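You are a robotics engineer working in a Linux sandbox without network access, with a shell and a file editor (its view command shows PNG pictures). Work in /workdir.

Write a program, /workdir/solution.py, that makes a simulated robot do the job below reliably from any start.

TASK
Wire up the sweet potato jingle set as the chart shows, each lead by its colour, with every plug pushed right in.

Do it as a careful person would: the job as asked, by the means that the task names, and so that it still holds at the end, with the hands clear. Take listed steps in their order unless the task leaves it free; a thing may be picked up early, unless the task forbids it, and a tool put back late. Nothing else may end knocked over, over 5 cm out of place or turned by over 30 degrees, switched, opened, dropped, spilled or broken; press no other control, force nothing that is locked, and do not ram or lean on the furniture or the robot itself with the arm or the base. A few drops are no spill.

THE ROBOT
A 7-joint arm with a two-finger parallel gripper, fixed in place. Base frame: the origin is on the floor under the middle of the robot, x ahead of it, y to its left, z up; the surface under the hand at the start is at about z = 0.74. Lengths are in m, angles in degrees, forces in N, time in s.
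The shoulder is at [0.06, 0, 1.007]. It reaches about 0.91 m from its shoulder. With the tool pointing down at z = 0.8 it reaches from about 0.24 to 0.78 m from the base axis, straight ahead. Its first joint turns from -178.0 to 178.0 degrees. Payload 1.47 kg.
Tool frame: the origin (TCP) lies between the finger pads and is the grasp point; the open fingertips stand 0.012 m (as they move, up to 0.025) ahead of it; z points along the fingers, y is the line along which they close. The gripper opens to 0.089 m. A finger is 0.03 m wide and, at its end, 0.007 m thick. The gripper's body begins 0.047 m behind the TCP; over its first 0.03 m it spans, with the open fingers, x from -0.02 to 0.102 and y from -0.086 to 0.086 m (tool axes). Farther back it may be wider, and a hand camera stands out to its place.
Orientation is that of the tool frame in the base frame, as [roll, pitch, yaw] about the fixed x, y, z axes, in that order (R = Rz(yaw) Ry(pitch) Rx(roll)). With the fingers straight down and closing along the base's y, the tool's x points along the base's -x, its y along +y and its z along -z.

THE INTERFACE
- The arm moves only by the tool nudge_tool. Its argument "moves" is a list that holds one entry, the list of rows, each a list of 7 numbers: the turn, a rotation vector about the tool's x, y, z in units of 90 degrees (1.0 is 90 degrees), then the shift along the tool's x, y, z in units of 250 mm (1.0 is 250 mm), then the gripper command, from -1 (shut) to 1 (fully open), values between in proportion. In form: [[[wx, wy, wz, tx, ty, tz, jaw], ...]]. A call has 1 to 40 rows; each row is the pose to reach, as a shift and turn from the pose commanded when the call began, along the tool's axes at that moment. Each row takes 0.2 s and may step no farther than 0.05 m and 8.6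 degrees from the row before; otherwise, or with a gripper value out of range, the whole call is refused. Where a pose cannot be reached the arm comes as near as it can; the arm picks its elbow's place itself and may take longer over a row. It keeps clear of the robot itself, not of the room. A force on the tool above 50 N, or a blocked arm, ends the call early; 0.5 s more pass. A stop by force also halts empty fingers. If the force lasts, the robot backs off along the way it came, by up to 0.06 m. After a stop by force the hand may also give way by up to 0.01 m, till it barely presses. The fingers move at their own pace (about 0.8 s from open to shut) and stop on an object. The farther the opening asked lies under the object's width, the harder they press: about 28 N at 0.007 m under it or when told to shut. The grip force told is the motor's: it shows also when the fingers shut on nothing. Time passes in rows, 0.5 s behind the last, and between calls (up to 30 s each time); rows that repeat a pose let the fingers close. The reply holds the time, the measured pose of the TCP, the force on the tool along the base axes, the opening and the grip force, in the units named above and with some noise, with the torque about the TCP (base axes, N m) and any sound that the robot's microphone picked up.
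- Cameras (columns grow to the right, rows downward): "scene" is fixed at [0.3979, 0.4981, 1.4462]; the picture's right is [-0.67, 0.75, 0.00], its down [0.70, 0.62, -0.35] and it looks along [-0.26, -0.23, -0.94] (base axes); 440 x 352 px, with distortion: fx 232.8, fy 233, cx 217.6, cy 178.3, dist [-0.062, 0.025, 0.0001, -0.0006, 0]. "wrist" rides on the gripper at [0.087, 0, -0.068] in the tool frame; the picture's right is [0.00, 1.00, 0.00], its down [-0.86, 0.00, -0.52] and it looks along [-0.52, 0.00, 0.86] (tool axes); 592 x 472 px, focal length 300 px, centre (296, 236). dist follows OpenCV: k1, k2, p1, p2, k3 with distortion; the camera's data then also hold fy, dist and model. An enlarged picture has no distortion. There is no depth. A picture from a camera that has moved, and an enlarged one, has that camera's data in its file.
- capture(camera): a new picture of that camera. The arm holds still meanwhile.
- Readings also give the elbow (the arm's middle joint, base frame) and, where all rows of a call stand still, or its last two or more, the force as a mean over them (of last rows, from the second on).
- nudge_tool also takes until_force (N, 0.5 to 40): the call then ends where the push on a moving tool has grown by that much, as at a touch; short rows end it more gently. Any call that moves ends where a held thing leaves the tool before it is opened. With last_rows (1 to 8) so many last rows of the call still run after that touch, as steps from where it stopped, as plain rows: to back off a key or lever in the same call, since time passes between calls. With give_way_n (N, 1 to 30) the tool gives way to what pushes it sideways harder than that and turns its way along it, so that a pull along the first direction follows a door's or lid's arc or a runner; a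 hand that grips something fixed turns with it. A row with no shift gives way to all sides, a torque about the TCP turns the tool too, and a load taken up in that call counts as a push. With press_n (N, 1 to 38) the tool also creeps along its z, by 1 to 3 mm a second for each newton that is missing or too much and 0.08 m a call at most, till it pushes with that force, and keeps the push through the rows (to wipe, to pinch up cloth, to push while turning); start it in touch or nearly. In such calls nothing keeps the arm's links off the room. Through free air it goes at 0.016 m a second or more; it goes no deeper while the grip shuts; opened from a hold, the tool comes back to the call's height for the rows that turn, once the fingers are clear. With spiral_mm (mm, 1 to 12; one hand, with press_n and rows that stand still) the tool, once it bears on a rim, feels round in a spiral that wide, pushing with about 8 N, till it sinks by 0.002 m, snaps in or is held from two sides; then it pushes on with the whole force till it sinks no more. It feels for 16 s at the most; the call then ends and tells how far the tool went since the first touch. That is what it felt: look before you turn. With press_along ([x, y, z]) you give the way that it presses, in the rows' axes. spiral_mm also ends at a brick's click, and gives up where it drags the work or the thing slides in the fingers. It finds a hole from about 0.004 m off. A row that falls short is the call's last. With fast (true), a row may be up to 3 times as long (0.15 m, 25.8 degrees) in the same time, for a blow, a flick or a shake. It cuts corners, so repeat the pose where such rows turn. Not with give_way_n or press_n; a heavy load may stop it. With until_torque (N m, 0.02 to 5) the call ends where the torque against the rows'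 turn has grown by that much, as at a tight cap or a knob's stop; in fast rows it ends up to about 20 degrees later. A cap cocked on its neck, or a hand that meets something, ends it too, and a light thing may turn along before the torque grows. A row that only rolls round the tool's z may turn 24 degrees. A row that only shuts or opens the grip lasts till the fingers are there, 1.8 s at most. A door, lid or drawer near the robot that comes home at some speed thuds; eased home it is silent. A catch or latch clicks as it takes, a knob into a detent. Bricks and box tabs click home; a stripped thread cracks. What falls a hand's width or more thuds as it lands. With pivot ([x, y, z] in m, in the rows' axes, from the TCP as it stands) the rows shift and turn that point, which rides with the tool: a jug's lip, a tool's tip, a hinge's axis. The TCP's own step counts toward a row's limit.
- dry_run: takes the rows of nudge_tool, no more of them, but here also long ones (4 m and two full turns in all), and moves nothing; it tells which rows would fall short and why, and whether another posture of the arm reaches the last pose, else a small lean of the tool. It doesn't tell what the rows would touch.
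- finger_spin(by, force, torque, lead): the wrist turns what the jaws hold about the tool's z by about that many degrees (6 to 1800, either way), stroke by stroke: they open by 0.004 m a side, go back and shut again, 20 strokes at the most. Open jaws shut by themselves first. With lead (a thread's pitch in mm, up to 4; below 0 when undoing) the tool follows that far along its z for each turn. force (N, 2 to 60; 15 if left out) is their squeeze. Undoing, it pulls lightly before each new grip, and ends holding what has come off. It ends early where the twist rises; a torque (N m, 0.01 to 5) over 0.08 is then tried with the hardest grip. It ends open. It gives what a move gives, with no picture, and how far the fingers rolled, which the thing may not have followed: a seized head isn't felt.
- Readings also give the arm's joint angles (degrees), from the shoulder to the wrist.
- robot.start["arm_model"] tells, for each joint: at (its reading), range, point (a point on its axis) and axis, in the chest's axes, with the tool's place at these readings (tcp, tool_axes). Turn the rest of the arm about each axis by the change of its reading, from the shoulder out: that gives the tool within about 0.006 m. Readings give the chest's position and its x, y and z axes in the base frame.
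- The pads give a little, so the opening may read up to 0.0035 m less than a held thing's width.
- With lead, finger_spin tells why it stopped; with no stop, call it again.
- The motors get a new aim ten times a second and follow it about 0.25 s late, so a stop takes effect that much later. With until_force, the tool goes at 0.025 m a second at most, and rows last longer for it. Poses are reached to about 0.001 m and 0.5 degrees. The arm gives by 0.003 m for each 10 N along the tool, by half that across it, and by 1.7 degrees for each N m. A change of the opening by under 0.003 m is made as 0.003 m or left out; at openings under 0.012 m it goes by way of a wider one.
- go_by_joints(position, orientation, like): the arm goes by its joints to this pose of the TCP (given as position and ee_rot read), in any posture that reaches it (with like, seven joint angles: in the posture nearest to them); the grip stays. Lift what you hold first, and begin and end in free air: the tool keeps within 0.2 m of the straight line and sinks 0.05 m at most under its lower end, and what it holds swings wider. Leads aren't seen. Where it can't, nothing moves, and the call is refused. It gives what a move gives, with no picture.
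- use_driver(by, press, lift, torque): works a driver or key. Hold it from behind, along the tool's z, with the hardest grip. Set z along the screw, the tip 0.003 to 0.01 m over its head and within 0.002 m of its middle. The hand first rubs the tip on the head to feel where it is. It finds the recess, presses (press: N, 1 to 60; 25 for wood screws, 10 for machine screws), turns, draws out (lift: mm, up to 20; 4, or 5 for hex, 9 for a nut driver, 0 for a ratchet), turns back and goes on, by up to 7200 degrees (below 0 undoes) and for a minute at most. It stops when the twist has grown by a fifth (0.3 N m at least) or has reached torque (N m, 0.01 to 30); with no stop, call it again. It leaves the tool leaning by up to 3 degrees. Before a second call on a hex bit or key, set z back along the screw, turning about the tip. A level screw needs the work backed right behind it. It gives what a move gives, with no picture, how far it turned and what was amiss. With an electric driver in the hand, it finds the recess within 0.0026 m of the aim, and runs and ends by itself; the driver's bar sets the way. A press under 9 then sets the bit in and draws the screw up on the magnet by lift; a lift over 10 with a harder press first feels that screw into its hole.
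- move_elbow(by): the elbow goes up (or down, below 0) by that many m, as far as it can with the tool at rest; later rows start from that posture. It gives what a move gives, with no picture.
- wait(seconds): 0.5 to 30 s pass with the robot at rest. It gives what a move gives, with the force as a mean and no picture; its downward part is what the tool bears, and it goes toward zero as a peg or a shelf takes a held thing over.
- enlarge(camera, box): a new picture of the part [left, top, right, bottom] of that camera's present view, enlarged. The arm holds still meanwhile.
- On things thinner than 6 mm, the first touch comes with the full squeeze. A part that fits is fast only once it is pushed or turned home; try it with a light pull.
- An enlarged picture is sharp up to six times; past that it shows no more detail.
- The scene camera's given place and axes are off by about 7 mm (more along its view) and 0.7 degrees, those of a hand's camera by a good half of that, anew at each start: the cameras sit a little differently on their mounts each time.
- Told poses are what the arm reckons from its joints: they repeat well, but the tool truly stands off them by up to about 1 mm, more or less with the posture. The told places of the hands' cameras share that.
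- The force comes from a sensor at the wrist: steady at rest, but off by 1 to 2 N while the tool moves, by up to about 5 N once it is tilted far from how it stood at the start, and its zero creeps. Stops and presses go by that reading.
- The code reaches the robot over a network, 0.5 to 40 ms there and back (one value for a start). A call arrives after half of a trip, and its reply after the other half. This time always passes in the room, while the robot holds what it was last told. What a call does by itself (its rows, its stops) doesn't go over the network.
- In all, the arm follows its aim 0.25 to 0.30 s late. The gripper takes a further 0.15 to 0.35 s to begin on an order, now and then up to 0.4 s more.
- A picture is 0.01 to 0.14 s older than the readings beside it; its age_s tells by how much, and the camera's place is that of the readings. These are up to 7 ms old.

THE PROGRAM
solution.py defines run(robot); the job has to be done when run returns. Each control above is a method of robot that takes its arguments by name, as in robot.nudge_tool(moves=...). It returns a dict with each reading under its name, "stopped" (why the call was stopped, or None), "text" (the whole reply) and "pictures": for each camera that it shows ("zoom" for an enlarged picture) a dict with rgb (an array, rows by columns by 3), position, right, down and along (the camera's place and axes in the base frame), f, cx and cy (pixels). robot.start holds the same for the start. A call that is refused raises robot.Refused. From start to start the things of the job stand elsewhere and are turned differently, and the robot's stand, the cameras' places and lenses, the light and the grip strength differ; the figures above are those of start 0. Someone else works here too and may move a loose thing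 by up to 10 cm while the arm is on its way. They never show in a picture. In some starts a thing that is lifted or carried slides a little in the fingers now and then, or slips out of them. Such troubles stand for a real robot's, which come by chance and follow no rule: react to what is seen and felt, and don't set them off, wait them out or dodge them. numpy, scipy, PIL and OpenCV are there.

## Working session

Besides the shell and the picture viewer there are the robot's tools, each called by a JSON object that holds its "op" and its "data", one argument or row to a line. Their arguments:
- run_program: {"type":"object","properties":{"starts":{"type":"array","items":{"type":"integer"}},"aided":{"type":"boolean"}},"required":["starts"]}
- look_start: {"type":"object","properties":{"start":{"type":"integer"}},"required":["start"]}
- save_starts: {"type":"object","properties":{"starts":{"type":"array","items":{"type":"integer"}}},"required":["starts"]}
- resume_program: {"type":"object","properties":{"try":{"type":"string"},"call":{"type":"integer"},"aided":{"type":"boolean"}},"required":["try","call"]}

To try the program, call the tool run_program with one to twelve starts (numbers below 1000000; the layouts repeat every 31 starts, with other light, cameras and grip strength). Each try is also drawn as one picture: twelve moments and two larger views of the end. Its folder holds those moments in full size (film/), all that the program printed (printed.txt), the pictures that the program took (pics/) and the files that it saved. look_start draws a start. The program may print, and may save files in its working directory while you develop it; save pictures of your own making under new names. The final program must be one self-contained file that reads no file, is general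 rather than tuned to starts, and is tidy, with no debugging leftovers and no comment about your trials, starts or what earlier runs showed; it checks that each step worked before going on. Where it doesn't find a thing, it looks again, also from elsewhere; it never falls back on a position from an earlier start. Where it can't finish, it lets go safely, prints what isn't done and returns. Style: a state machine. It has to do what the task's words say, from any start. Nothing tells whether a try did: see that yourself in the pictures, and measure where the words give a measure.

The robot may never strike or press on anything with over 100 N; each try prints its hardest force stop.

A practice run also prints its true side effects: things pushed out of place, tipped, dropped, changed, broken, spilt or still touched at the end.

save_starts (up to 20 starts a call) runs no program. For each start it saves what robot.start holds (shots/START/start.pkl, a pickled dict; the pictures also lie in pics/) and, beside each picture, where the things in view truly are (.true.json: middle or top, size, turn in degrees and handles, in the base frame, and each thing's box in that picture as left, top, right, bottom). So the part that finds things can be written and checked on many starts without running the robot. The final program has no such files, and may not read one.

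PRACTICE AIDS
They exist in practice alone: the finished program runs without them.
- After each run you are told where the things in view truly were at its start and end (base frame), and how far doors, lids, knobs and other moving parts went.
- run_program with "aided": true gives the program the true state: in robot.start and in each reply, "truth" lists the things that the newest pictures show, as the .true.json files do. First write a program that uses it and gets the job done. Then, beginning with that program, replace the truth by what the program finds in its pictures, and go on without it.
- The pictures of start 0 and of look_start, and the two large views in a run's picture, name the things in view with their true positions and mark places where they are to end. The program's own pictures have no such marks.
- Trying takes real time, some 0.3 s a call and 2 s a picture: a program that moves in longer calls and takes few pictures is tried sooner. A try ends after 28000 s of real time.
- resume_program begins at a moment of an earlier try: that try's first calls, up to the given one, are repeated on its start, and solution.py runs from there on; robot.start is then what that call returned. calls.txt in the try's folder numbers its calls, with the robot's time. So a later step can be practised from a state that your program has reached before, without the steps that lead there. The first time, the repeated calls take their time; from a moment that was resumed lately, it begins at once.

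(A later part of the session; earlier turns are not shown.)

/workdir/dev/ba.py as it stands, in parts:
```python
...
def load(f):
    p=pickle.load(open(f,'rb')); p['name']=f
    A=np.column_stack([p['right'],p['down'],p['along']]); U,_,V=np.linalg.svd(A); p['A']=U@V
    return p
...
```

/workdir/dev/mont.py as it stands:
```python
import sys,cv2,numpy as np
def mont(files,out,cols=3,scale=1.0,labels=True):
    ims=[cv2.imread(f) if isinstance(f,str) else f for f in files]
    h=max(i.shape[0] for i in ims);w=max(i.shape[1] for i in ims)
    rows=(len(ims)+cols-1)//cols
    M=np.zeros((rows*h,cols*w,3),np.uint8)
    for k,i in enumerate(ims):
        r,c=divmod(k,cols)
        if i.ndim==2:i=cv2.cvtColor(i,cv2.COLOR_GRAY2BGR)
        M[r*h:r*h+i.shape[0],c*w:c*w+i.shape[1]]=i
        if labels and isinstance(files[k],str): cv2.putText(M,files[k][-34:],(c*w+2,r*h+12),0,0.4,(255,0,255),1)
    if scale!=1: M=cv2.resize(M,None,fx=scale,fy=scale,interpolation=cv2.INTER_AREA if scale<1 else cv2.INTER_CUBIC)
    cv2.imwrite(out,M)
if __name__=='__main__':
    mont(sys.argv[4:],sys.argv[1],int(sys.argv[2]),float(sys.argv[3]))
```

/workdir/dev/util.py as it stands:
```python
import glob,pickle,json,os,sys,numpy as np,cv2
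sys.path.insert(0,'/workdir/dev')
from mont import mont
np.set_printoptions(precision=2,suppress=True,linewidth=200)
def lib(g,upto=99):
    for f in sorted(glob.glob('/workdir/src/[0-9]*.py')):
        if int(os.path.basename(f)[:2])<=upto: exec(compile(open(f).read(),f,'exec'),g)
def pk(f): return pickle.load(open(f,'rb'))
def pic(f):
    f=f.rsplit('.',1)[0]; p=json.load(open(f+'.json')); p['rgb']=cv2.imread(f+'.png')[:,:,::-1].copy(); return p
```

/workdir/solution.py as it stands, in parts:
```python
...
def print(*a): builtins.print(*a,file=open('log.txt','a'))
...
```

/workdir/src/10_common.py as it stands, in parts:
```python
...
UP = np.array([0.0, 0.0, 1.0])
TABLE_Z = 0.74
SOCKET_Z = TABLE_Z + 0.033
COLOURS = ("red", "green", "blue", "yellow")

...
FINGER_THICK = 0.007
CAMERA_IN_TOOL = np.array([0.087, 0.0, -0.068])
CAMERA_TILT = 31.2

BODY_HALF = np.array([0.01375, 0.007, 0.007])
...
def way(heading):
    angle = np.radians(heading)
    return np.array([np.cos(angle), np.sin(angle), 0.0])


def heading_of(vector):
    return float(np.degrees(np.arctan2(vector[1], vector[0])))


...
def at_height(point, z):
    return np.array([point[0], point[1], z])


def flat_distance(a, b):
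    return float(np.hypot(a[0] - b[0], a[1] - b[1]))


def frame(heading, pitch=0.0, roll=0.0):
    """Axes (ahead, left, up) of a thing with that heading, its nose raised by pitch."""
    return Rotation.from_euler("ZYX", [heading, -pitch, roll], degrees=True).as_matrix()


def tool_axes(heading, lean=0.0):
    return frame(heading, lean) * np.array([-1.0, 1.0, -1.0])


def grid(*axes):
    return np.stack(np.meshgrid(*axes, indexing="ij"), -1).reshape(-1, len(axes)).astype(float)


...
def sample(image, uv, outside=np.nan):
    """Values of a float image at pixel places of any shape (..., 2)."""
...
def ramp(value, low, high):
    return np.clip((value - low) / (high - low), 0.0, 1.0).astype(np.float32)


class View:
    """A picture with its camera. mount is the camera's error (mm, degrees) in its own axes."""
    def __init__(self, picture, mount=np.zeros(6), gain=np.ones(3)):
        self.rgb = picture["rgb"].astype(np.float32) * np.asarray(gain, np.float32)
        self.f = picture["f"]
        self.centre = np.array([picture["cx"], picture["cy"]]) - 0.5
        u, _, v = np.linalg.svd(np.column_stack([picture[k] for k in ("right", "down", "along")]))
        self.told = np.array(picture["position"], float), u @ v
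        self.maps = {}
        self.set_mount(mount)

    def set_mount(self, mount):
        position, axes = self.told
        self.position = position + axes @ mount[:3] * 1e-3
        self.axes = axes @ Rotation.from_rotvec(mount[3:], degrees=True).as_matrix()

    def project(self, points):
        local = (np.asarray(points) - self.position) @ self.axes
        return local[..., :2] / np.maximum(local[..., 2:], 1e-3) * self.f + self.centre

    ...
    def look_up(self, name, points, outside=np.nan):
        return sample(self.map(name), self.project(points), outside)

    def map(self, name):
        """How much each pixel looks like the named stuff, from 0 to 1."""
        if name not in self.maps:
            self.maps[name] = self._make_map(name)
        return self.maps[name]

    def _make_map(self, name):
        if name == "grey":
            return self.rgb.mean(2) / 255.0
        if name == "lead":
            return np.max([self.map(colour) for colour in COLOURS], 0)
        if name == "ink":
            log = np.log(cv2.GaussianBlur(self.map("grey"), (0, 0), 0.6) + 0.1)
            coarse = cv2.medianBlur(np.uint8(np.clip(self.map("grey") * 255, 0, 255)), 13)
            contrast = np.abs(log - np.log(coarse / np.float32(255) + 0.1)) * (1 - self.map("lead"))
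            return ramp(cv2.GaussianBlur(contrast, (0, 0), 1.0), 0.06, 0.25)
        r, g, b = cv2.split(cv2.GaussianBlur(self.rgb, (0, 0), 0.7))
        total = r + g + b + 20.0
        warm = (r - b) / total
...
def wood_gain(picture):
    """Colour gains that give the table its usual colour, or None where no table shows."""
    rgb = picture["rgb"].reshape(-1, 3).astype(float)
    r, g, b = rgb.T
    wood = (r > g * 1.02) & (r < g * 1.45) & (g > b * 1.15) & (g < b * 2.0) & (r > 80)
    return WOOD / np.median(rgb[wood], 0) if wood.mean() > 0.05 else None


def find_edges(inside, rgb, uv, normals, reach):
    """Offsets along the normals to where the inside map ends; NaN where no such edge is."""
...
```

View /tmp/m1.png

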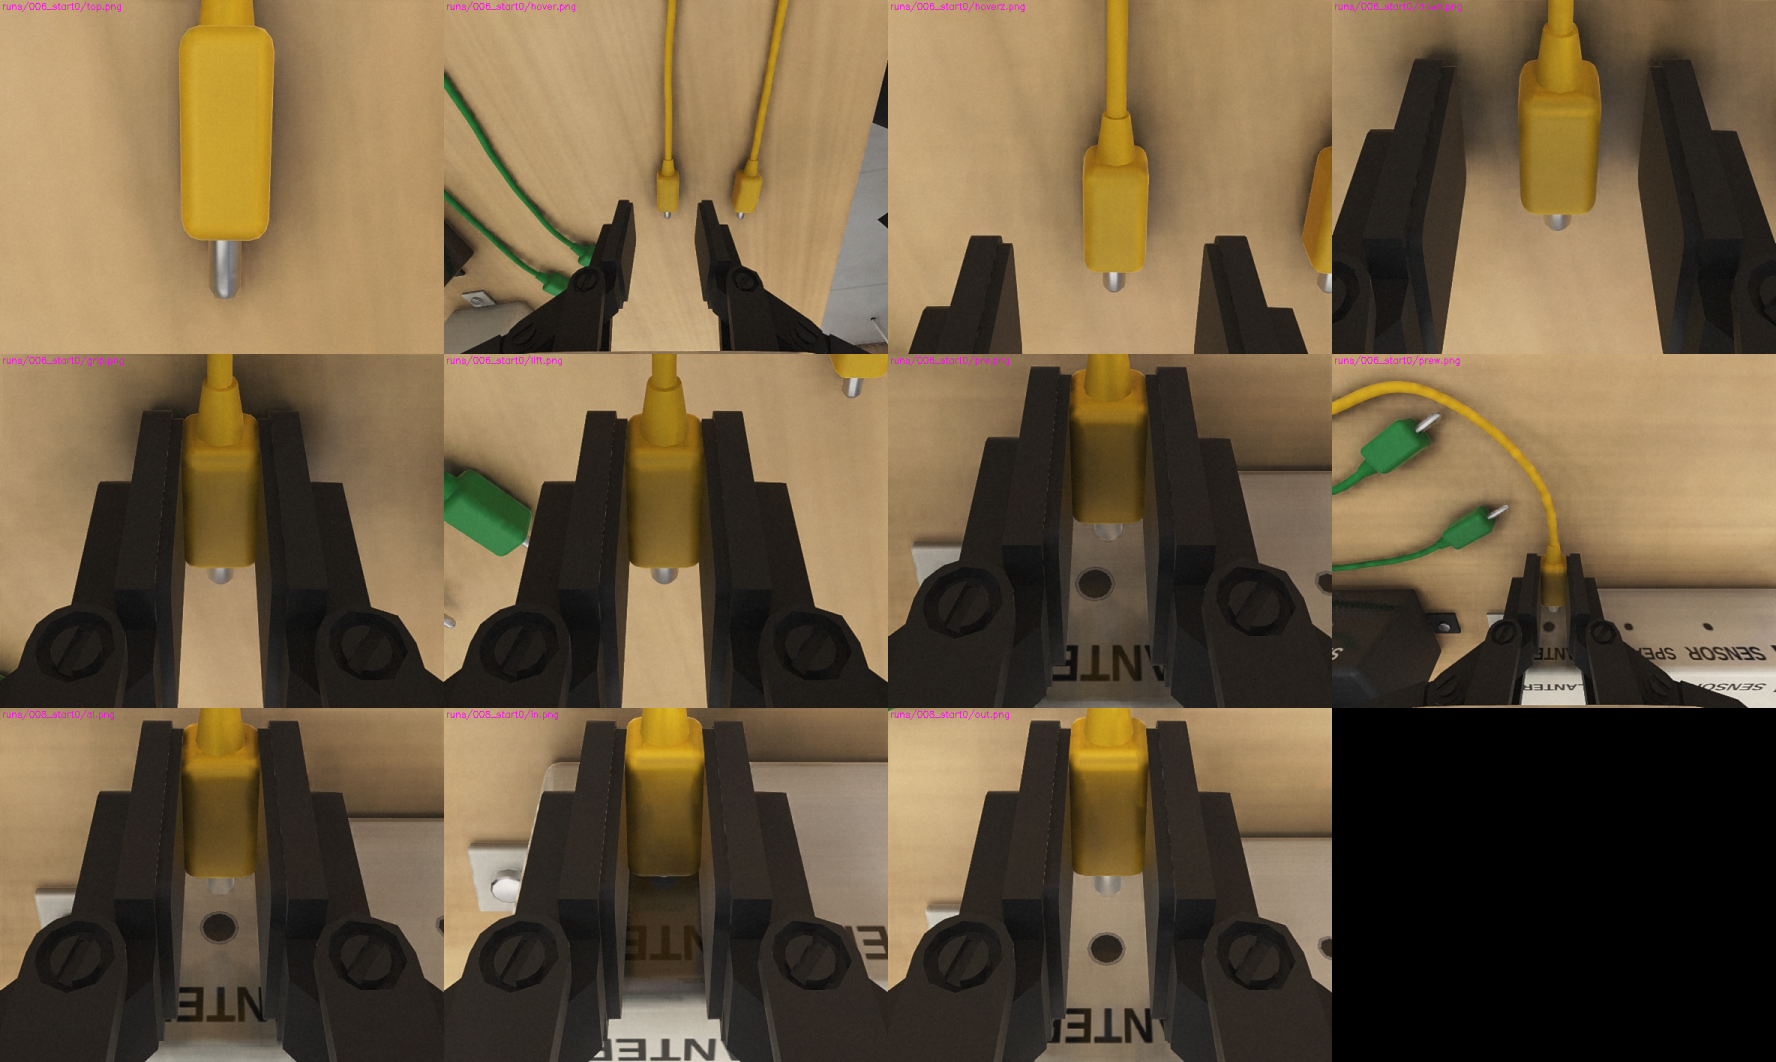

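View /tmp/m2.png

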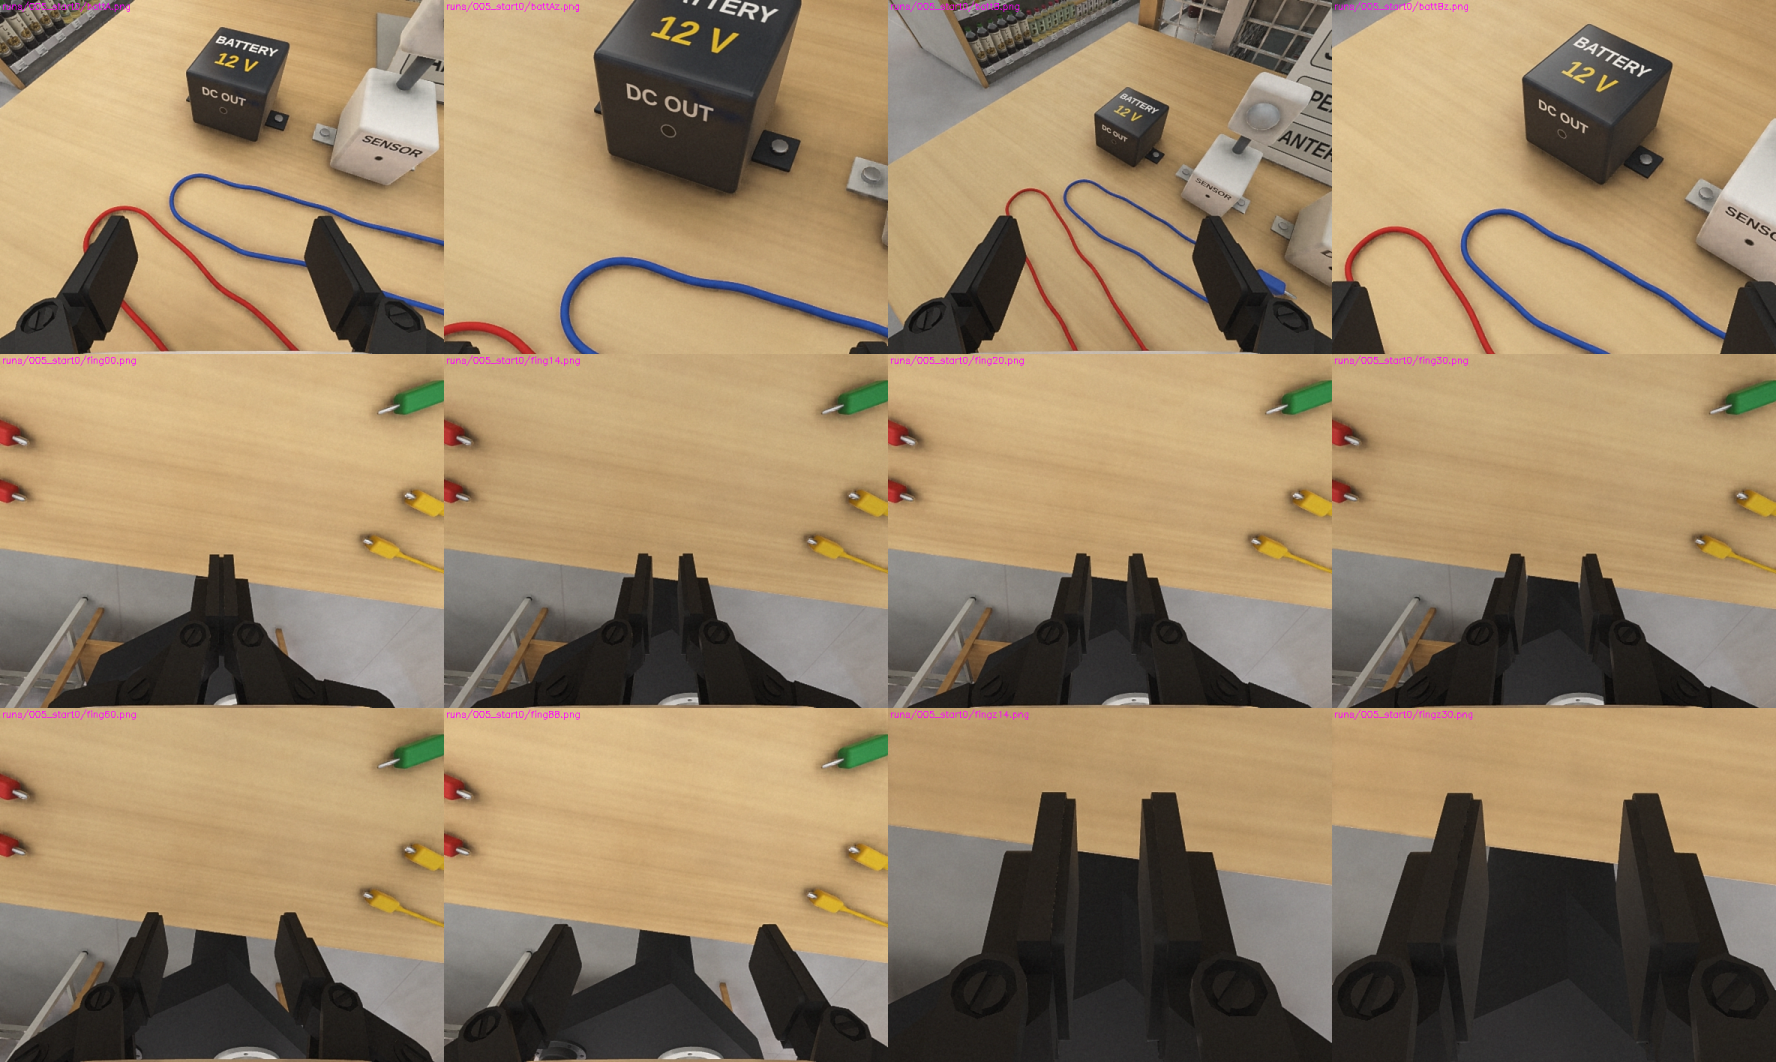

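```bash
cd /workdir && python3 - <<'E'
import pickle,numpy as np
np.set_printoptions(precision=4,suppress=True)
for n in (0,7):
    s=pickle.load(open(f'shots/{n}/start.pkl','rb'))
    print(s.keys()); print(s['arm_model']); print(s['chest position'],s['position'])
print(np.array([np.r_[pickle.load(open(f'shots/{n}/start.pkl','rb'))['chest position'],pickle.load(open(f'shots/{n}/start.pkl','rb'))['position']] for n in range(31)]).T)
E
cat > src/20_calibration.py <<'E'


# ---------------------------------------------------------------- the hand's camera

def edge_offsets(view, inside, edges, reach):
    """Finds model edges (point, direction, outward side) in a picture.

    Gives the found pixel places, the outward normals there and which edges were found.
    """
    uv = view.project(edges[:, 0])
    along = view.project(edges[:, 0] + edges[:, 1] * 1e-3) - uv
    normals = along[:, ::-1] * [1, -1] / np.linalg.norm(along, axis=1, keepdims=True)
    outward = view.project(edges[:, 0] + edges[:, 2] * 1e-3) - uv
    normals *= np.sign((outward * normals).sum(1, keepdims=True))
    offsets = find_edges(inside, view.rgb, uv, normals, reach)
    found = np.isfinite(offsets)
    return (uv + normals * offsets[:, None])[found], normals[found], found


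def finger_edges(view, opening):
    """Points on the outline of the two fingers, each with its direction and outward side."""
    wide = opening > 0.05
    tip, pad = (11.4 if wide else 24.3), opening * 500.0
    lines = [((16.3, pad + 3, tip), (16.3, pad + 6, tip), (0, 0, 1), 4),
             ((16.3, pad + 7, tip - 3), (16.3, pad + 7, tip - 11), (0, 1, 0), 6),
             ((9, pad, tip + 1), (-10, pad, tip + 1), (0, -1, 0), 8),
             ((-14, pad, tip - 6), (-14, pad, tip - 30), (0, -1, 0), 8),
             ((8.2, pad + 14, tip - 13), (8.2, pad + 14, tip - 25), (0, 1, 0), 8)]
    if not wide:
        lines.append(((8.2, pad + 8.3, tip - 8.9), (8.2, pad + 13, tip - 8.9), (0, 0, 1), 3))
    edges = np.array([(point * 1e-3, np.subtract(end, start) / 20.0, side)
                      for start, end, side, count in lines for point in np.linspace(start, end, count)])
    edges = np.concatenate([edges, edges * [1, -1, 1]]) @ view.tool_axes.T
    edges[:, 0] += view.tcp
    return edges


def fit_mount(shots):
    """The camera's true place on the hand, from (view, opening) pairs, the widest opening first.

    Gives None where the fingers' outline was not found.
    """
    mount, spread = np.zeros(6), np.repeat([2.5, 0.3], 3)
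    models = [(view, finger_edges(view, opening)) for view, opening in shots]
    for reach in (40, 20, 8, 4, 3):
        seen = []
        for view, edges in models[:1 if reach > 20 else None]:
            view.set_mount(mount)
            uv, normals, found = edge_offsets(view, view.map("finger"), edges, reach)
            seen.append((view, edges[found, 0], uv, normals))

        def misfit(trial):
            parts = []
            for view, points, uv, normals in seen:
                view.set_mount(trial)
                parts.append(((view.project(points) - uv) * normals).sum(1) * 2000.0 / view.f)
            return np.concatenate(parts + [trial / spread])

        result = least_squares(misfit, mount, loss="soft_l1", max_nfev=20)
        mount = result.x
    matched = (np.abs(result.fun[:-6]) < 3.0).sum()
    return mount if matched > 0.65 * sum(len(edges) for _, edges in models) else None
E
python3 - <<'E'
import re
p='/workdir/src/10_common.py'; s=open(p).read()
s=s.replace('''CAMERA_IN_TOOL = np.array([0.087, 0.0, -0.068])
CAMERA_TILT = 31.2
''','''CAMERA_IN_TOOL = np.array([0.087, 0.0, -0.068])
CAMERA_TILT = 31.2
''')
open(p,'w').write(s)
import sys; sys.path.insert(0,'/workdir/dev')
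from util import *
S=[0,2,5,7,9,14,15,18,20,27,29,30]
for s in S[:5]:
    out=[]
    for n in ('o1','f88','f14','ur','uc','ul'):
        p=pk(f'/workdir/runs/010_start{s}/{n}.pkl'); o,R=p['tcp']; out+=list(R.T@(np.array(p['position'])-o)*1e3)
    print(np.round(out,1))
E
```

```text
dict_keys(['stopped', 'text', 't', 'position', 'ee_rot', 'force', 'torque', 'width', 'gripper_force', 'joint angles', 'elbow', 'chest position', 'chest axes', 'pictures', 'arm_model'])
{'at': [83.39, -13.1, 0.25, 120.64, 0.13, 72.45, -96.41], 'range': [[-175.0, 175.0], [-116.0, 118.0], [-175.0, 175.0], [-3.0, 181.0], [-175.0, 175.0], [-95.0, 178.0], [-175.0, 175.0]], 'point': [[0.06, 0.0, 0.0], [0.06, 0.0, 0.0], [0.0524, -0.066, 0.2854], [0.058, -0.0151, 0.2973], [0.0969, 0.3326, 0.2679], [0.0969, 0.3326, 0.2679], [0.1052, 0.4082, 0.1709]], 'axis': [[0.0, 0.0, 1.0], [-0.9934, 0.115, 0.0], [-0.0261, -0.2251, 0.974], [-0.9938, 0.1109, -0.001], [0.106, 0.9476, -0.3015], [-0.9938, 0.1116, 0.0012], [-0.0012, 0.0001, -1.0]], 'slides': [False, False, False, False, False, False, False], 'tcp': [0.105, 0.4082, 0.0211], 'tool_axes': [[-1.0, 0.0, 0.0012], [0.0, 1.0, 0.0001], [-0.0012, 0.0001, -1.0]]}
[-0.0002, 0.0, 1.0071] [0.1049, 0.4082, 1.0282]
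dict_keys(['stopped', 'text', 't', 'position', 'ee_rot', 'force', 'torque', 'width', 'gripper_force', 'joint angles', 'elbow', 'chest position', 'chest axes', 'pictures', 'arm_model'])
{'at': [49.63, 0.9, 1.6, 107.72, -0.05, 71.32, -128.79], 'range': [[-175.0, 175.0], [-116.0, 118.0], [-175.0, 175.0], [-3.0, 181.0], [-175.0, 175.0], [-95.0, 178.0], [-175.0, 175.0]], 'point': [[0.06, 0.0, 0.0], [0.06, 0.0, 0.0], [0.063, 0.0035, 0.293], [0.0958, 0.0444, 0.2921], [0.3146, 0.3168, 0.2563], [0.3146, 0.3168, 0.2563], [0.3622, 0.3761, 0.1593]], 'axis': [[0.0, 0.0, 1.0], [-0.7619, 0.6477, 0.0], [0.0101, 0.0119, 0.9999], [-0.7797, 0.6262, 0.0004], [0.5933, 0.739, -0.3192], [-0.7798, 0.626, -0.0003], [0.001, 0.0007, -1.0]], 'slides': [False, False, False, False, False, False, False], 'tcp': [0.3624, 0.3762, 0.0096], 'tool_axes': [[-1.0, -0.0007, -0.001], [-0.0007, 1.0, 0.0007], [0.001, 0.0007, -1.0]]}
[0.0001, -0.0001, 1.0069] [0.3623, 0.3763, 1.0165]
[[-0.0002 -0.0002 -0.     -0.0002 -0.0001 -0.      0.      0.0001  0.
   0.     -0.0002 -0.0001  0.      0.0001  0.     -0.      0.0002 -0.0002
   0.0001  0.0001  0.     -0.0001  0.      0.0001 -0.0001  0.      0.0001
   0.      0.      0.      0.0002]
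 [ 0.      0.     -0.0002 -0.0001 -0.0001  0.0001 -0.     -0.0001  0.
   0.0002 -0.0001 -0.      0.0001 -0.0001 -0.0001 -0.0001  0.     -0.0002
   0.     -0.0002 -0.      0.      0.      0.     -0.0001  0.0001  0.
  -0.0001 -0.0001  0.0001 -0.0001]
 [ 1.0071  1.0072  1.007   1.007   1.0071  1.0069  1.007   1.0069  1.0071
   1.007   1.0071  1.0071  1.0071  1.007   1.0071  1.007   1.0073  1.0071
   1.0069  1.0071  1.0068  1.0071  1.0071  1.007   1.0071  1.0068  1.007
   1.007   1.0069  1.007   1.0071]
 [ 0.1049  0.077   0.4139  0.337   0.4127  0.1277  0.3729  0.3623  0.1698
   0.3523  0.3947  0.4464  0.1146  0.3997  0.2422  0.2706  0.4459  0.3656
   0.3684 -0.0413  0.3962  0.323   0.2142  0.2002  0.3425  0.0559  0.2448
   0.2921  0.4229  0.2822  0.4782]
 [ 0.4082  0.3674  0.3372  0.1256  0.1734  0.4167  0.1177  0.3763  0.498
   0.2998  0.1002  0.1313  0.4732  0.2341  0.2782  0.2365  0.1     0.1405
   0.2803  0.4769  0.3581  0.3121  0.2942  0.4206  0.392   0.4885  0.2743
   0.2974  0.161   0.25    0.0425]
 [ 1.0282  1.1063  1.0188  1.038   1.1095  1.0502  1.0784  1.0165  1.0179
   1.1058  1.0705  1.0068  1.0057  1.0363  1.0386  1.0132  1.0725  1.1041
   1.0812  1.0539  1.0939  1.0094  1.0603  1.0221  1.1076  1.0965  1.071
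   1.0014  1.0694  1.0289  1.0764]]
[ 86.7  -0.2 -66.7  86.4  -0.2 -66.8  86.8  -0.7 -66.9  86.6  -0.4 -66.8  86.6  -0.1 -67.1  86.8  -0.5 -66.8]
[ 86.5  -0.5 -66.8  86.6  -0.1 -66.9  86.5  -0.1 -66.9  86.7  -0.4 -66.9  86.7  -0.5 -66.8  86.8  -0.3 -66.7]
[ 86.4  -0.1 -66.9  86.5  -0.5 -66.9  86.5  -0.5 -66.9  87.   -0.2 -67.2  86.6  -0.7 -66.7  86.7  -0.8 -66.8]
[ 86.7  -0.6 -66.8  86.7  -0.7 -66.8  86.7  -0.6 -66.8  86.9  -0.  -66.5  86.8  -0.3 -66.7  86.6  -0.4 -67.1]
[ 86.5  -0.5 -66.7  86.4  -0.6 -66.4  86.2  -0.5 -66.5  86.5  -0.4 -66.7  86.6  -0.5 -66.7  86.8  -0.6 -67. ]
```

```bash
cd /workdir && python3 - <<'E'
p='/workdir/src/10_common.py'; s=open(p).read()
s=s.replace('''CAMERA_IN_TOOL = np.array([0.087, 0.0, -0.068])
CAMERA_TILT = 31.2
''','''CAMERA_IN_TOOL = np.array([0.0866, -0.0004, -0.0669])
CAMERA_TILT = 31.16
CAMERA_AXES = Rotation.from_euler("YZ", [-CAMERA_TILT, 90.0], degrees=True).as_matrix()
''')
s=s.replace('''        self.maps = {}
''','''        self.tool_axes = self.told[1] @ CAMERA_AXES.T
        self.tcp = self.told[0] - self.tool_axes @ CAMERA_IN_TOOL
        self.maps = {}
''')
s=s.replace('''        if name == "lead":
''','''        if name == "finger":
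            return ramp(cv2.GaussianBlur(self.rgb.max(2), (0, 0), 0.7), 120, 70)
        if name == "lead":
''')
open(p,'w').write(s)
E
cat > dev/t_cal.py <<'E'
from util import *
lib(globals(),20)
S=[0,2,5,7,9,14,15,18,20,27,29,30]
M={}
for s in S:
    g=wood_gain(pk(f'runs/010_start{s}/o2.pkl'))
    m=fit_mount([(View(p,gain=g),p['width']) for p in [pk(f'runs/010_start{s}/{n}.pkl') for n in('f88','f14')]])
    print(s,g,m); M[s]=(m,g)
pickle.dump(M,open('/tmp/M.pkl','wb'))
ims=[]
for s,n in[(0,'o2'),(2,'uc'),(5,'ur'),(7,'ul'),(9,'uc'),(20,'ur'),(29,'o2'),(30,'uc'),(18,'ur')]:
    v=View(pk(f'runs/010_start{s}/{n}.pkl'),*M[s]); im=np.zeros(v.rgb.shape,np.float32)
    for k,c in dict(red=(0,0,255),green=(0,255,0),blue=(255,0,0),yellow=(0,255,255),wood=(60,100,120),white=(255,255,255),black=(128,0,128),brown=(0,128,255)).items(): im+=v.map(k)[...,None]*c
    ims+= [np.clip(v.rgb[:,:,::-1],0,255).astype(np.uint8),np.clip(im,0,255).astype(np.uint8)]
mont(ims,'/tmp/m1.png',6,.55)
E
python3 dev/t_cal.py
```

```text
0 [0.97 0.95 0.88] [ 0.17  1.86 -1.04  0.13  0.25 -0.09]
2 [1.08 1.02 0.92] [0.49 2.68 7.16 0.48 0.07 0.07]
5 [1.1  1.06 0.94] None
7 [1.02 0.96 0.84] [ 1.   -6.31 -3.21 -0.11  0.18 -0.14]
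9 [1.16 1.12 1.03] [-1.79  3.11  3.54  0.43 -0.13  0.13]
14 [0.95 0.9  0.83] [ 1.59  1.69  6.36 -0.11 -0.   -0.19]
15 [1.02 1.04 0.99] [-0.1  -2.68  0.59  0.2   0.06 -0.18]
18 [0.97 0.91 0.8 ] [-1.69 -1.74 -0.69 -0.3   0.22 -0.01]
20 [0.92 0.91 0.81] [ 2.56  1.34  0.18  0.32 -0.25 -0.01]
27 [0.95 0.94 0.9 ] [ 1.08 -4.51  6.03 -0.03 -0.11  0.39]
29 [0.95 0.93 0.84] [-2.99  2.74  1.57  0.51 -0.19  0.02]
30 [1.09 1.1  0.97] [ 2.41 -0.42  9.92 -0.08  0.19 -0.31]Traceback (most recent call last):
  File "/workdir/dev/t_cal.py", line 12, in <module>
    v=View(pk(f'runs/010_start{s}/{n}.pkl'),*M[s]); im=np.zeros(v.rgb.shape,np.float32)
  File "/workdir/src/10_common.py", line 97, in __init__
    self.set_mount(mount)
    ~~~~~~~~~~~~~~^^^^^^^
  File "/workdir/src/10_common.py", line 101, in set_mount
    self.position = position + axes @ mount[:3] * 1e-3
                                      ~~~~~^^^^
TypeError: 'NoneType' object is not subscriptable
```

View /tmp/m1.png

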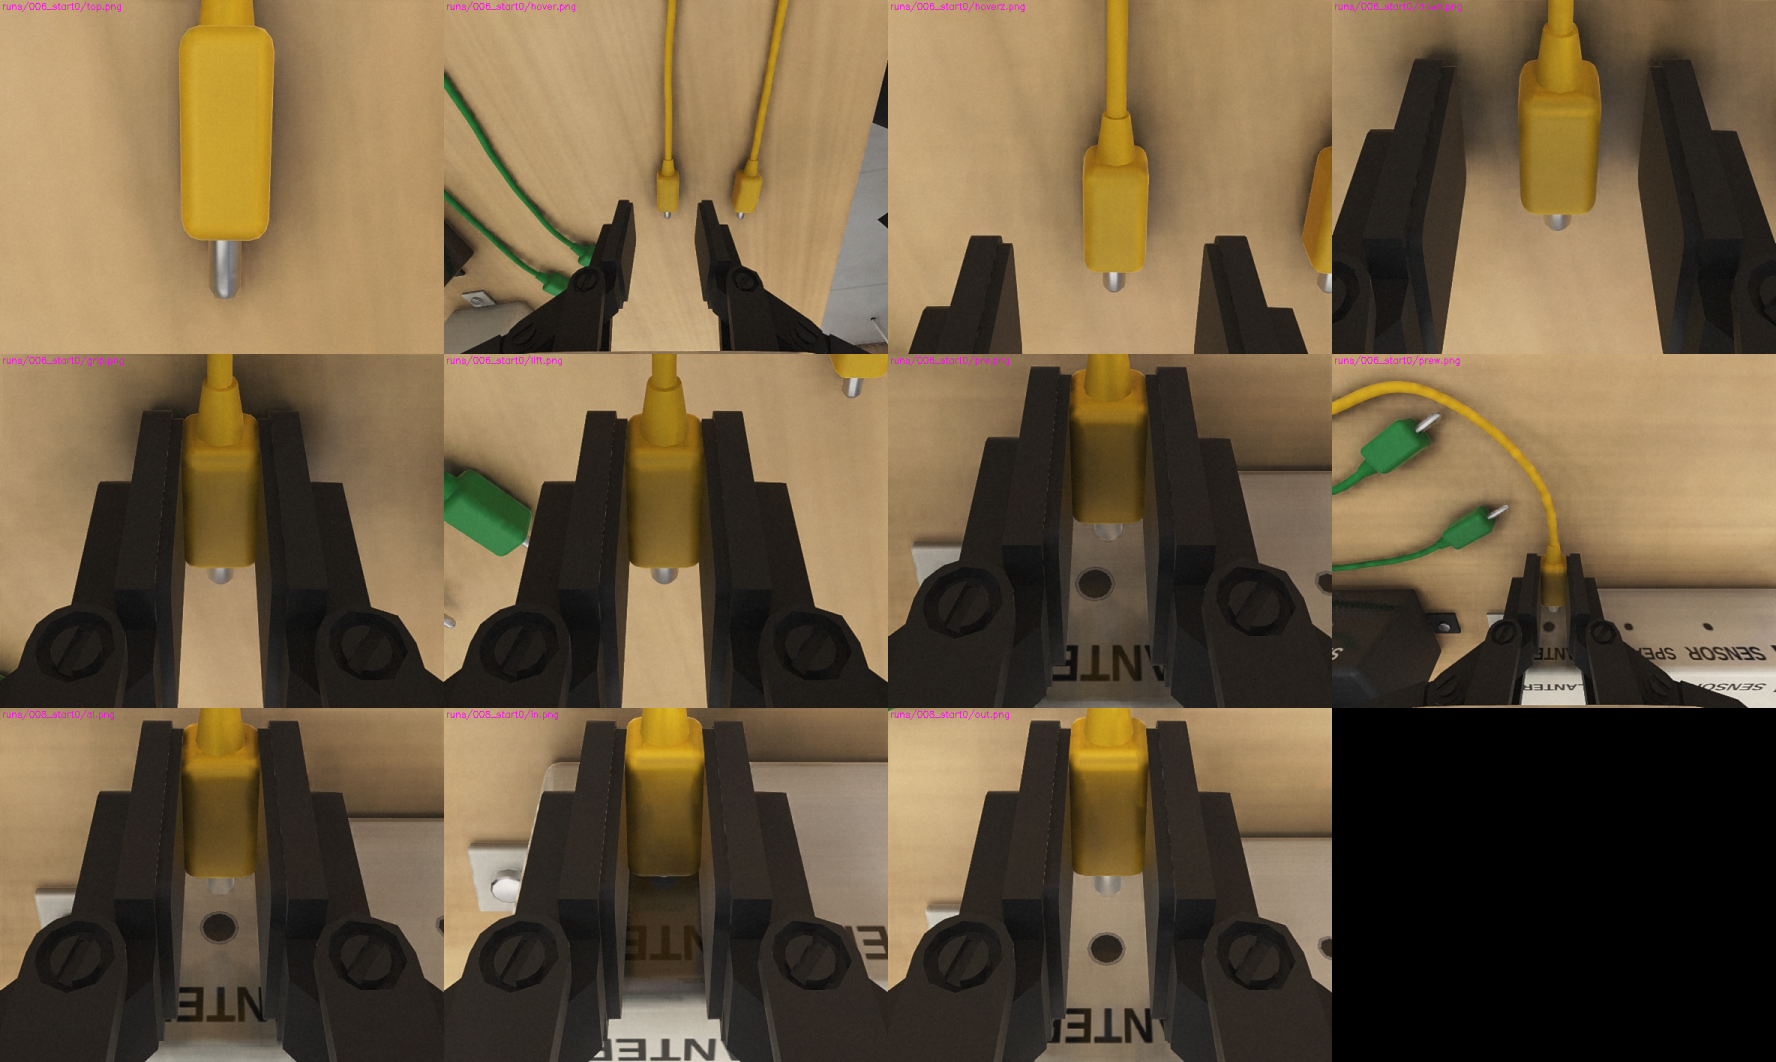

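```bash
cd /workdir && python3 - <<'E'
p='/workdir/src/20_calibration.py'; s=open(p).read()
s=s.replace('''    """The camera's true place on the hand, from (view, opening) pairs, the widest opening first.

    Gives None where the fingers' outline was not found.
    """
    mount, spread = np.zeros(6), np.repeat([2.5, 0.3], 3)
    models = [(view, finger_edges(view, opening)) for view, opening in shots]
    for reach in (40, 20, 8, 4, 3):
        seen = []
        for view, edges in models[:1 if reach > 20 else None]:
''','''    """The camera's error from (view, opening) pairs, or None where the fingers don't show well."""
    spread = np.array([3.0, 3.0, 5.0, 0.3, 0.3, 0.3])
    models = [(view, finger_edges(view, opening)) for view, opening in shots]
    shifts = grid(np.arange(-10, 11), np.arange(-10, 11), np.arange(-16, 17, 1.5))
    score = 0.0
    for view, edges in models:
        view.set_mount(np.zeros(6))
        points = edges[:, 0] - (shifts @ view.axes.T * 1e-3)[:, None]
        score += (view.look_up("finger", points - edges[:, 2] * 0.001, 0.0)
                  - view.look_up("finger", points + edges[:, 2] * 0.001, 0.0)).sum(1)
    mount = np.r_[shifts[np.argmax(score)], 0.0, 0.0, 0.0]
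    for reach in (10, 5, 3):
        seen = []
        for view, edges in models:
''')
open(p,'w').write(s)
E
python3 dev/t_cal.py
```

```text
0 [0.97 0.95 0.88] [ 0.17  1.88 -1.05  0.14  0.25 -0.09]
2 [1.08 1.02 0.92] [0.48 2.69 7.16 0.49 0.07 0.07]
5 [1.1  1.06 0.94] [-4.9  -3.04  6.31  0.32  0.07  0.11]
7 [1.02 0.96 0.84] [ 1.01 -6.31 -3.21 -0.11  0.18 -0.14]
9 [1.16 1.12 1.03] [-1.79  3.12  3.53  0.44 -0.13  0.13]
14 [0.95 0.9  0.83] [ 1.58  1.69  6.35 -0.11 -0.   -0.19]
15 [1.02 1.04 0.99] [-0.1  -2.68  0.59  0.2   0.06 -0.18]
18 [0.97 0.91 0.8 ] [-1.69 -1.74 -0.69 -0.29  0.22 -0.01]
20 [0.92 0.91 0.81] [ 2.56  1.33  0.18  0.31 -0.25 -0.01]
27 [0.95 0.94 0.9 ] [ 1.08 -4.49  6.02 -0.02 -0.11  0.39]
29 [0.95 0.93 0.84] [-2.99  2.75  1.57  0.52 -0.19  0.02]
30 [1.09 1.1  0.97] [ 2.41 -0.42  9.92 -0.08  0.18 -0.31]
```

View /tmp/m1.png

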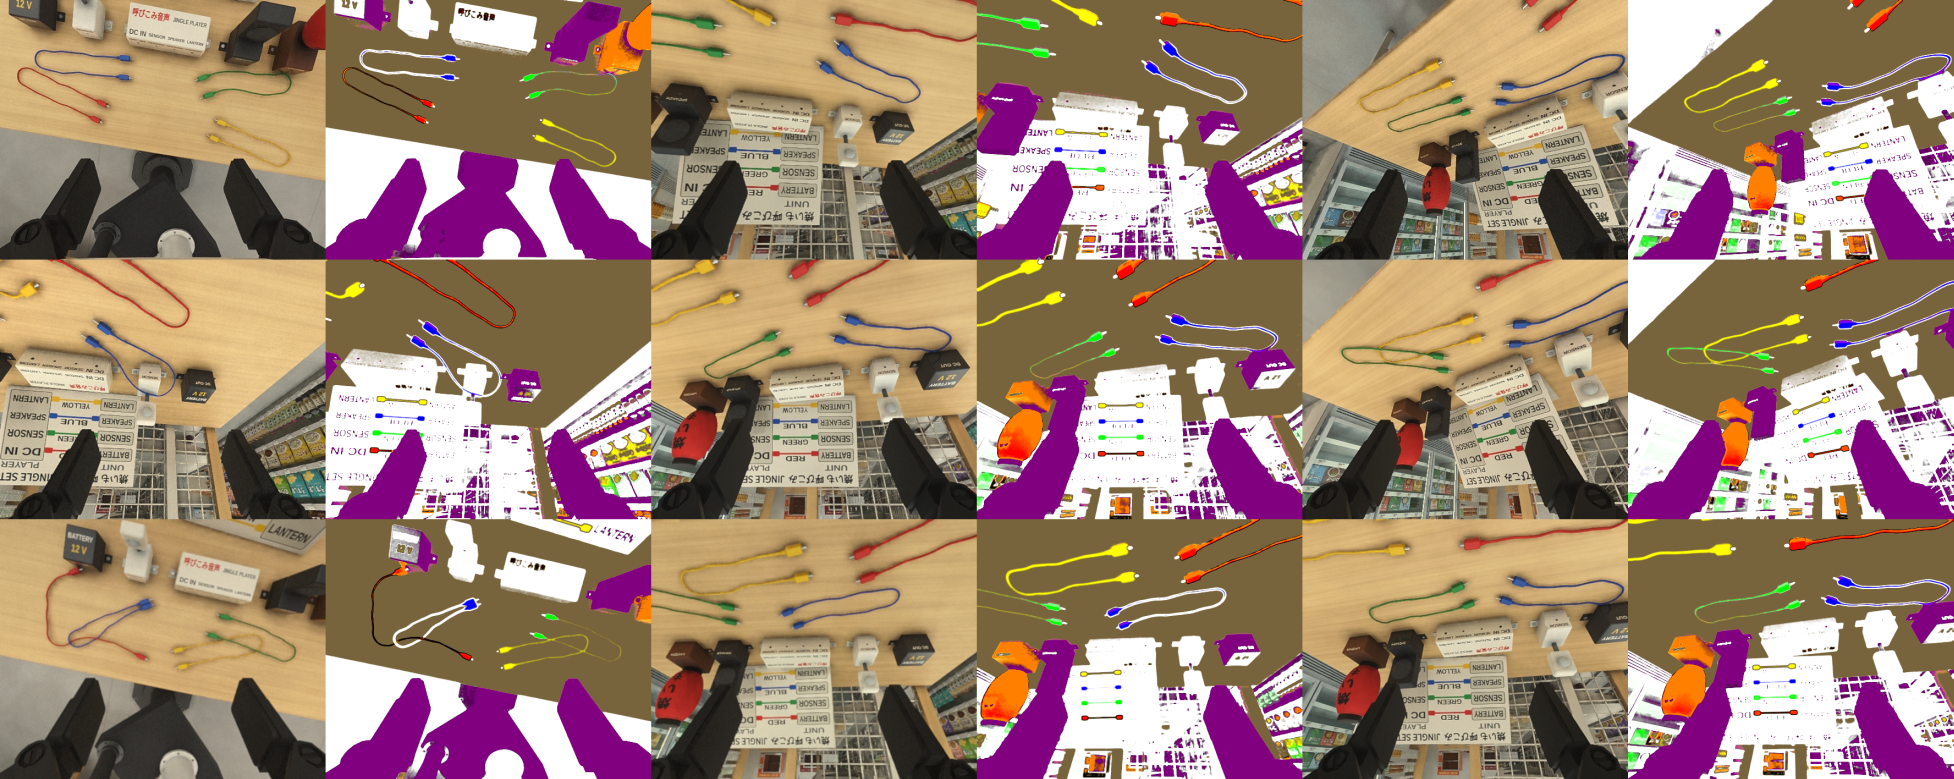

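```bash
cd /workdir && cat > src/30_units.py <<'E'


# ---------------------------------------------------------------- units and chart

class Plan:
    """A square of the table as seen from above, in cells of that size."""

    def __init__(self, centre, half, cell):
        self.corner, self.cell = at_height(centre, 0.0) - [half, half, 0.0], cell
        steps = np.arange(0.0, 2 * half, cell)
        self.points = self.corner + grid(steps, steps, [0.0]).reshape(len(steps), -1, 3)

    def layers(self, views, name, z):
        """The named map of each view at height z; NaN where the view doesn't show the place."""
        points = self.points + UP * z
        return np.array([np.where(view.behind_fingers(points), np.nan, view.look_up(name, points))
                         for view in views], np.float32)

    def offsets(self, reach, heading):
        """How far ahead and to the left each cell of a stencil lies."""
        steps = np.arange(-round(reach / self.cell), round(reach / self.cell) + 1) * self.cell
        local = grid(steps, steps, [0.0]).reshape(len(steps), -1, 3) @ frame(heading)
        return local[..., 0], local[..., 1]


def mean_under(image, stencil):
    return cv2.filter2D(image, -1, np.float32(stencil / stencil.sum()), borderType=cv2.BORDER_CONSTANT)


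def mean_seen(layers):
    return np.float32(np.nansum(layers, 0) / np.maximum(np.isfinite(layers).sum(0), 1))


@dataclass
class Unit:
    """A box of the set. face is the middle of its socket row; heading leads into that face."""
    name: str
    colour: str
    width: float
    top: float
    lean: float
    rings: tuple
    face: np.ndarray = None
    heading: float = 0.0

    def socket(self, index=0):
        """The mouth of a socket, counted from the left."""
        return self.face + way(self.heading + 90) * ((len(self.rings) - 1) / 2 - index) * SOCKET_PITCH

    def local(self, points):
        return (np.asarray(points) - at_height(self.face, TABLE_Z)) @ frame(self.heading)

    def covers(self, points, margin=0.0):
        local = self.local(points)
        return ((np.abs(local[..., 0] - UNIT_DEPTH / 2) < UNIT_DEPTH / 2 + margin)
                & (np.abs(local[..., 1]) < self.width / 2 + margin))


def jingle_set():
    """The units in the order in which the set stands, from the left."""
    return [Unit("battery", "black", 0.07, 0.065, 0.0, (BARREL_RING,)),
            Unit("sensor", "white", 0.05, 0.15, 9.0, (JACK_RING,)),
            Unit("player", "white", 0.195, 0.06, 3.0, (BARREL_RING, JACK_RING, JACK_RING, BARREL_RING)),
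            Unit("speaker", "black", 0.07, 0.15, 10.0, (JACK_RING,)),
            Unit("lantern", "brown", 0.07, 0.225, 14.0, (BARREL_RING,))]


def find_units(views, bearing):
    """Rough places of the units by their footprints; those that don't show are left out."""
    plan = Plan(way(bearing) * 0.6, 0.56, 0.002)
    levels = TABLE_Z + np.array([0.005, 0.025, 0.045])
    wood = np.concatenate([plan.layers(views, "wood", z) for z in levels])
    free = np.nan_to_num(wood).max(0)
    stuff = {colour: (1 - free) * mean_seen(np.concatenate([plan.layers(views, colour, z) for z in levels]))
             for colour in ("white", "black", "brown")}

    def place(unit, headings, allowed):
        best = 0.45
        for heading in headings:
            ahead, left = plan.offsets(np.hypot(unit.width / 2, 0.06) + 0.012, heading)
            beyond = np.maximum(np.abs(left) - unit.width / 2, -ahead)
            inside = ramp(beyond, 0.001, -0.001) * (ahead < 0.06)
            rim = ramp(beyond, -0.001, 0.001) * (beyond < 0.008) * (ahead < 0.025)
            sides = rim * (ahead > 0)
            score = (mean_under(stuff[unit.colour], inside) * allowed
                     * mean_under(free, rim / rim.sum() + sides / sides.sum())
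                     * (1 - mean_under(free, inside * (beyond > -0.008))))
            if score.max() > best:
                best, unit.heading = score.max(), float(heading)
                unit.face = plan.points.reshape(-1, 3)[np.argmax(score)] + UP * SOCKET_Z
        unit.score = best  #dev

    units = jingle_set()
    player = units[2]
    place(player, bearing + np.arange(-48, 49, 4), 1.0)
    if player.face is not None:
        place(player, player.heading + np.arange(-3, 3.1, 0.5), 1.0)
        local = player.local(plan.points)
        for side, row in ((1, units[1::-1]), (-1, units[3:])):
            edge = player.width / 2
            for unit in row:
                gap = side * local[..., 1] - edge - unit.width / 2
                place(unit, player.heading + np.arange(-12, 13, 2),
                      (np.abs(local[..., 0]) < 0.08) & (gap > 0) & (gap < 0.2))
                if unit.face is None:
                    break
                edge = side * player.local(unit.face)[1] + unit.width / 2
    find_units.dbg = plan, free, stuff  #dev
    return {unit.name: unit for unit in units if unit.face is not None}
E
python3 - <<'E'
p='/workdir/src/10_common.py'; s=open(p).read()
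s=s.replace('''COLOURS = (''','''SOCKET_PITCH = 0.0475
UNIT_DEPTH = 0.08
BARREL_RING = 0.00375
JACK_RING = 0.00275
COLOURS = (''')
s=s.replace('''    def map(self, name):''','''    def behind_fingers(self, points):
        """Which points the wide open fingers may hide."""
        slope = (self.project(points) - self.centre) / self.f
        return (slope[..., 1] > 0.1) & (np.abs(slope[..., 0]) > 0.3)

    def map(self, name):''')
open(p,'w').write(s)
E
cat > dev/t_units.py <<'E'
from util import *
import time
lib(globals(),30)
M=pk('/tmp/M.pkl'); ims=[]; U={}
for s in M:
    V=[View(pk(f'runs/010_start{s}/{n}.pkl'),*M[s]) for n in('o2','ur','uc','ul')]
    t=time.time(); u=find_units(V,heading_of(V[0].tcp)); plan,free,st=find_units.dbg; P=u['player']
    U[s]={k:(x.face,x.heading) for k,x in u.items()}
    print(s,'%.1fs'%(time.time()-t),'P %.3f az %.0f'%(P.face@way(P.heading),heading_of(P.face)),' | '.join('%s %.2f h%.0f d%.3f l%.3f R%.3f a%.0f'%(k[:3],x.score,x.heading,*P.local(x.face)[:2],flat_distance(x.face,[.06,0]),heading_of(x.face-[.06,0,0])-x.heading) for k,x in u.items()))
    im=np.uint8(np.clip(np.dstack([st['white']+st['black'],st['white']+st['brown']*.5+free*.2,st['white']+st['brown']+free*.3]),0,1)*255)
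    for x in u.values():
        c=np.array([x.face+frame(x.heading)@[a,b*x.width/2,0] for a,b in((0,1),(.08,1),(.08,-1),(0,-1))]); cv2.polylines(im,[np.int32(((c-plan.corner)/plan.cell)[:,1::-1]*8)],True,(0,255,0),1,cv2.LINE_AA,3)
    q=P.face+grid(np.arange(.13,-.05,-.0012),np.arange(.4,-.4,-.0012),[0]).reshape(150,-1,3)@frame(P.heading).T
    ims.append(np.uint8(sample(im.astype(np.float32),((q-plan.corner)/plan.cell)[...,1::-1],0)))
mont(ims,'/tmp/m1.png',2); pickle.dump(U,open('/tmp/U.pkl','wb'))
E
python3 dev/t_units.py
```

```text
Traceback (most recent call last):
  File "/workdir/dev/t_units.py", line 7, in <module>
    t=time.time(); u=find_units(V,heading_of(V[0].tcp)); plan,free,st=find_units.dbg; P=u['player']
                                                                                        ~^^^^^^^^^^
KeyError: 'player'
```

```bash
cd /workdir && sed -i 's/best = 0.45/best = 0.15/' src/30_units.py && python3 dev/t_units.py
```

```text
0 4.3s P 0.761 az 61 sen 0.37 h30 d0.075 l0.126 R1.007 a37 | pla 0.46 h28 d0.000 l0.000 R0.872 a36
2 4.8s P 0.667 az 59 sen 0.39 h12 d0.061 l0.128 R0.915 a55 | pla 0.45 h24 d0.000 l0.000 R0.785 a39 | spe 0.57 h12 d-0.063 l-0.319 R0.575 a30 | lan 0.40 h36 d-0.011 l-0.464 R0.601 a-9
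5 4.8s P 0.746 az 49 sen 0.38 h21 d-0.006 l0.153 R1.047 a37 | pla 0.43 h9 d0.000 l0.000 R0.940 a43 | spe 0.28 h-3 d0.018 l-0.331 R0.771 a36 | lan 0.40 h15 d0.034 l-0.461 R0.743 a8
7 4.3s P 0.486 az 59 bat 0.18 h2 d0.040 l0.232 R1.035 a65 | sen 0.37 h14 d0.048 l0.127 R0.946 a50 | pla 0.48 h4 d0.000 l0.000 R0.813 a58
9 5.0s P 0.650 az 41 bat 0.20 h32 d0.007 l0.340 R0.703 a41 | sen 0.68 h44 d-0.004 l0.202 R0.637 a19 | pla 0.52 h44 d0.000 l0.000 R0.607 a0 | spe 0.55 h44 d0.004 l-0.205 R0.644 a-18 | lan 0.39 h56 d0.016 l-0.345 R0.711 a-41
14 5.0s P 0.602 az 50 bat 0.26 h32 d0.001 l0.340 R0.715 a50 | sen 0.66 h46 d-0.007 l0.204 R0.632 a27 | pla 0.49 h44 d0.000 l0.000 R0.569 a11 | spe 0.56 h46 d0.009 l-0.213 R0.578 a-13 | lan 0.30 h56 d0.029 l-0.340 R0.633 a-34
15 4.2s P 0.426 az 64 sen 0.36 h-1 d0.019 l0.213 R1.052 a72 | pla 0.48 h3 d0.000 l0.000 R0.848 a64
18 4.7s P 0.600 az 59 bat 0.28 h32 d0.004 l0.341 R0.782 a56 | sen 0.64 h46 d-0.005 l0.202 R0.685 a34 | pla 0.54 h44 d0.000 l0.000 R0.593 a20 | spe 0.52 h50 d0.015 l-0.215 R0.572 a-7 | lan 0.44 h44 d0.018 l-0.342 R0.590 a-13
20 4.7s P 0.780 az 43 bat 0.19 h8 d0.000 l0.318 R1.030 a53 | sen 0.47 h18 d0.064 l0.179 R0.986 a35 | pla 0.45 h16 d0.000 l0.000 R0.833 a30 | spe 0.67 h6 d0.033 l-0.299 R0.764 a19 | lan 0.41 h4 d-0.009 l-0.385 R0.714 a15
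27 4.7s P 0.722 az 52 sen 0.38 h24 d0.068 l0.172 R1.072 a35 | pla 0.45 h12 d0.000 l0.000 R0.903 a43 | spe 0.58 h0 d-0.057 l-0.319 R0.674 a38 | lan 0.39 h0 d0.025 l-0.421 R0.715 a27
29 4.1s P 0.271 az 28 sen 0.38 h88 d0.005 l0.269 R0.576 a-48 | pla 0.52 h100 d0.000 l0.000 R0.819 a-70
30 4.8s P 0.700 az 45 bat 0.18 h56 d0.011 l0.345 R0.782 a19 | sen 0.66 h46 d-0.007 l0.202 R0.702 a20 | pla 0.61 h44 d0.000 l0.000 R0.659 a5 | spe 0.56 h44 d0.005 l-0.204 R0.676 a-12 | lan 0.44 h48 d0.024 l-0.340 R0.735 a-26
```

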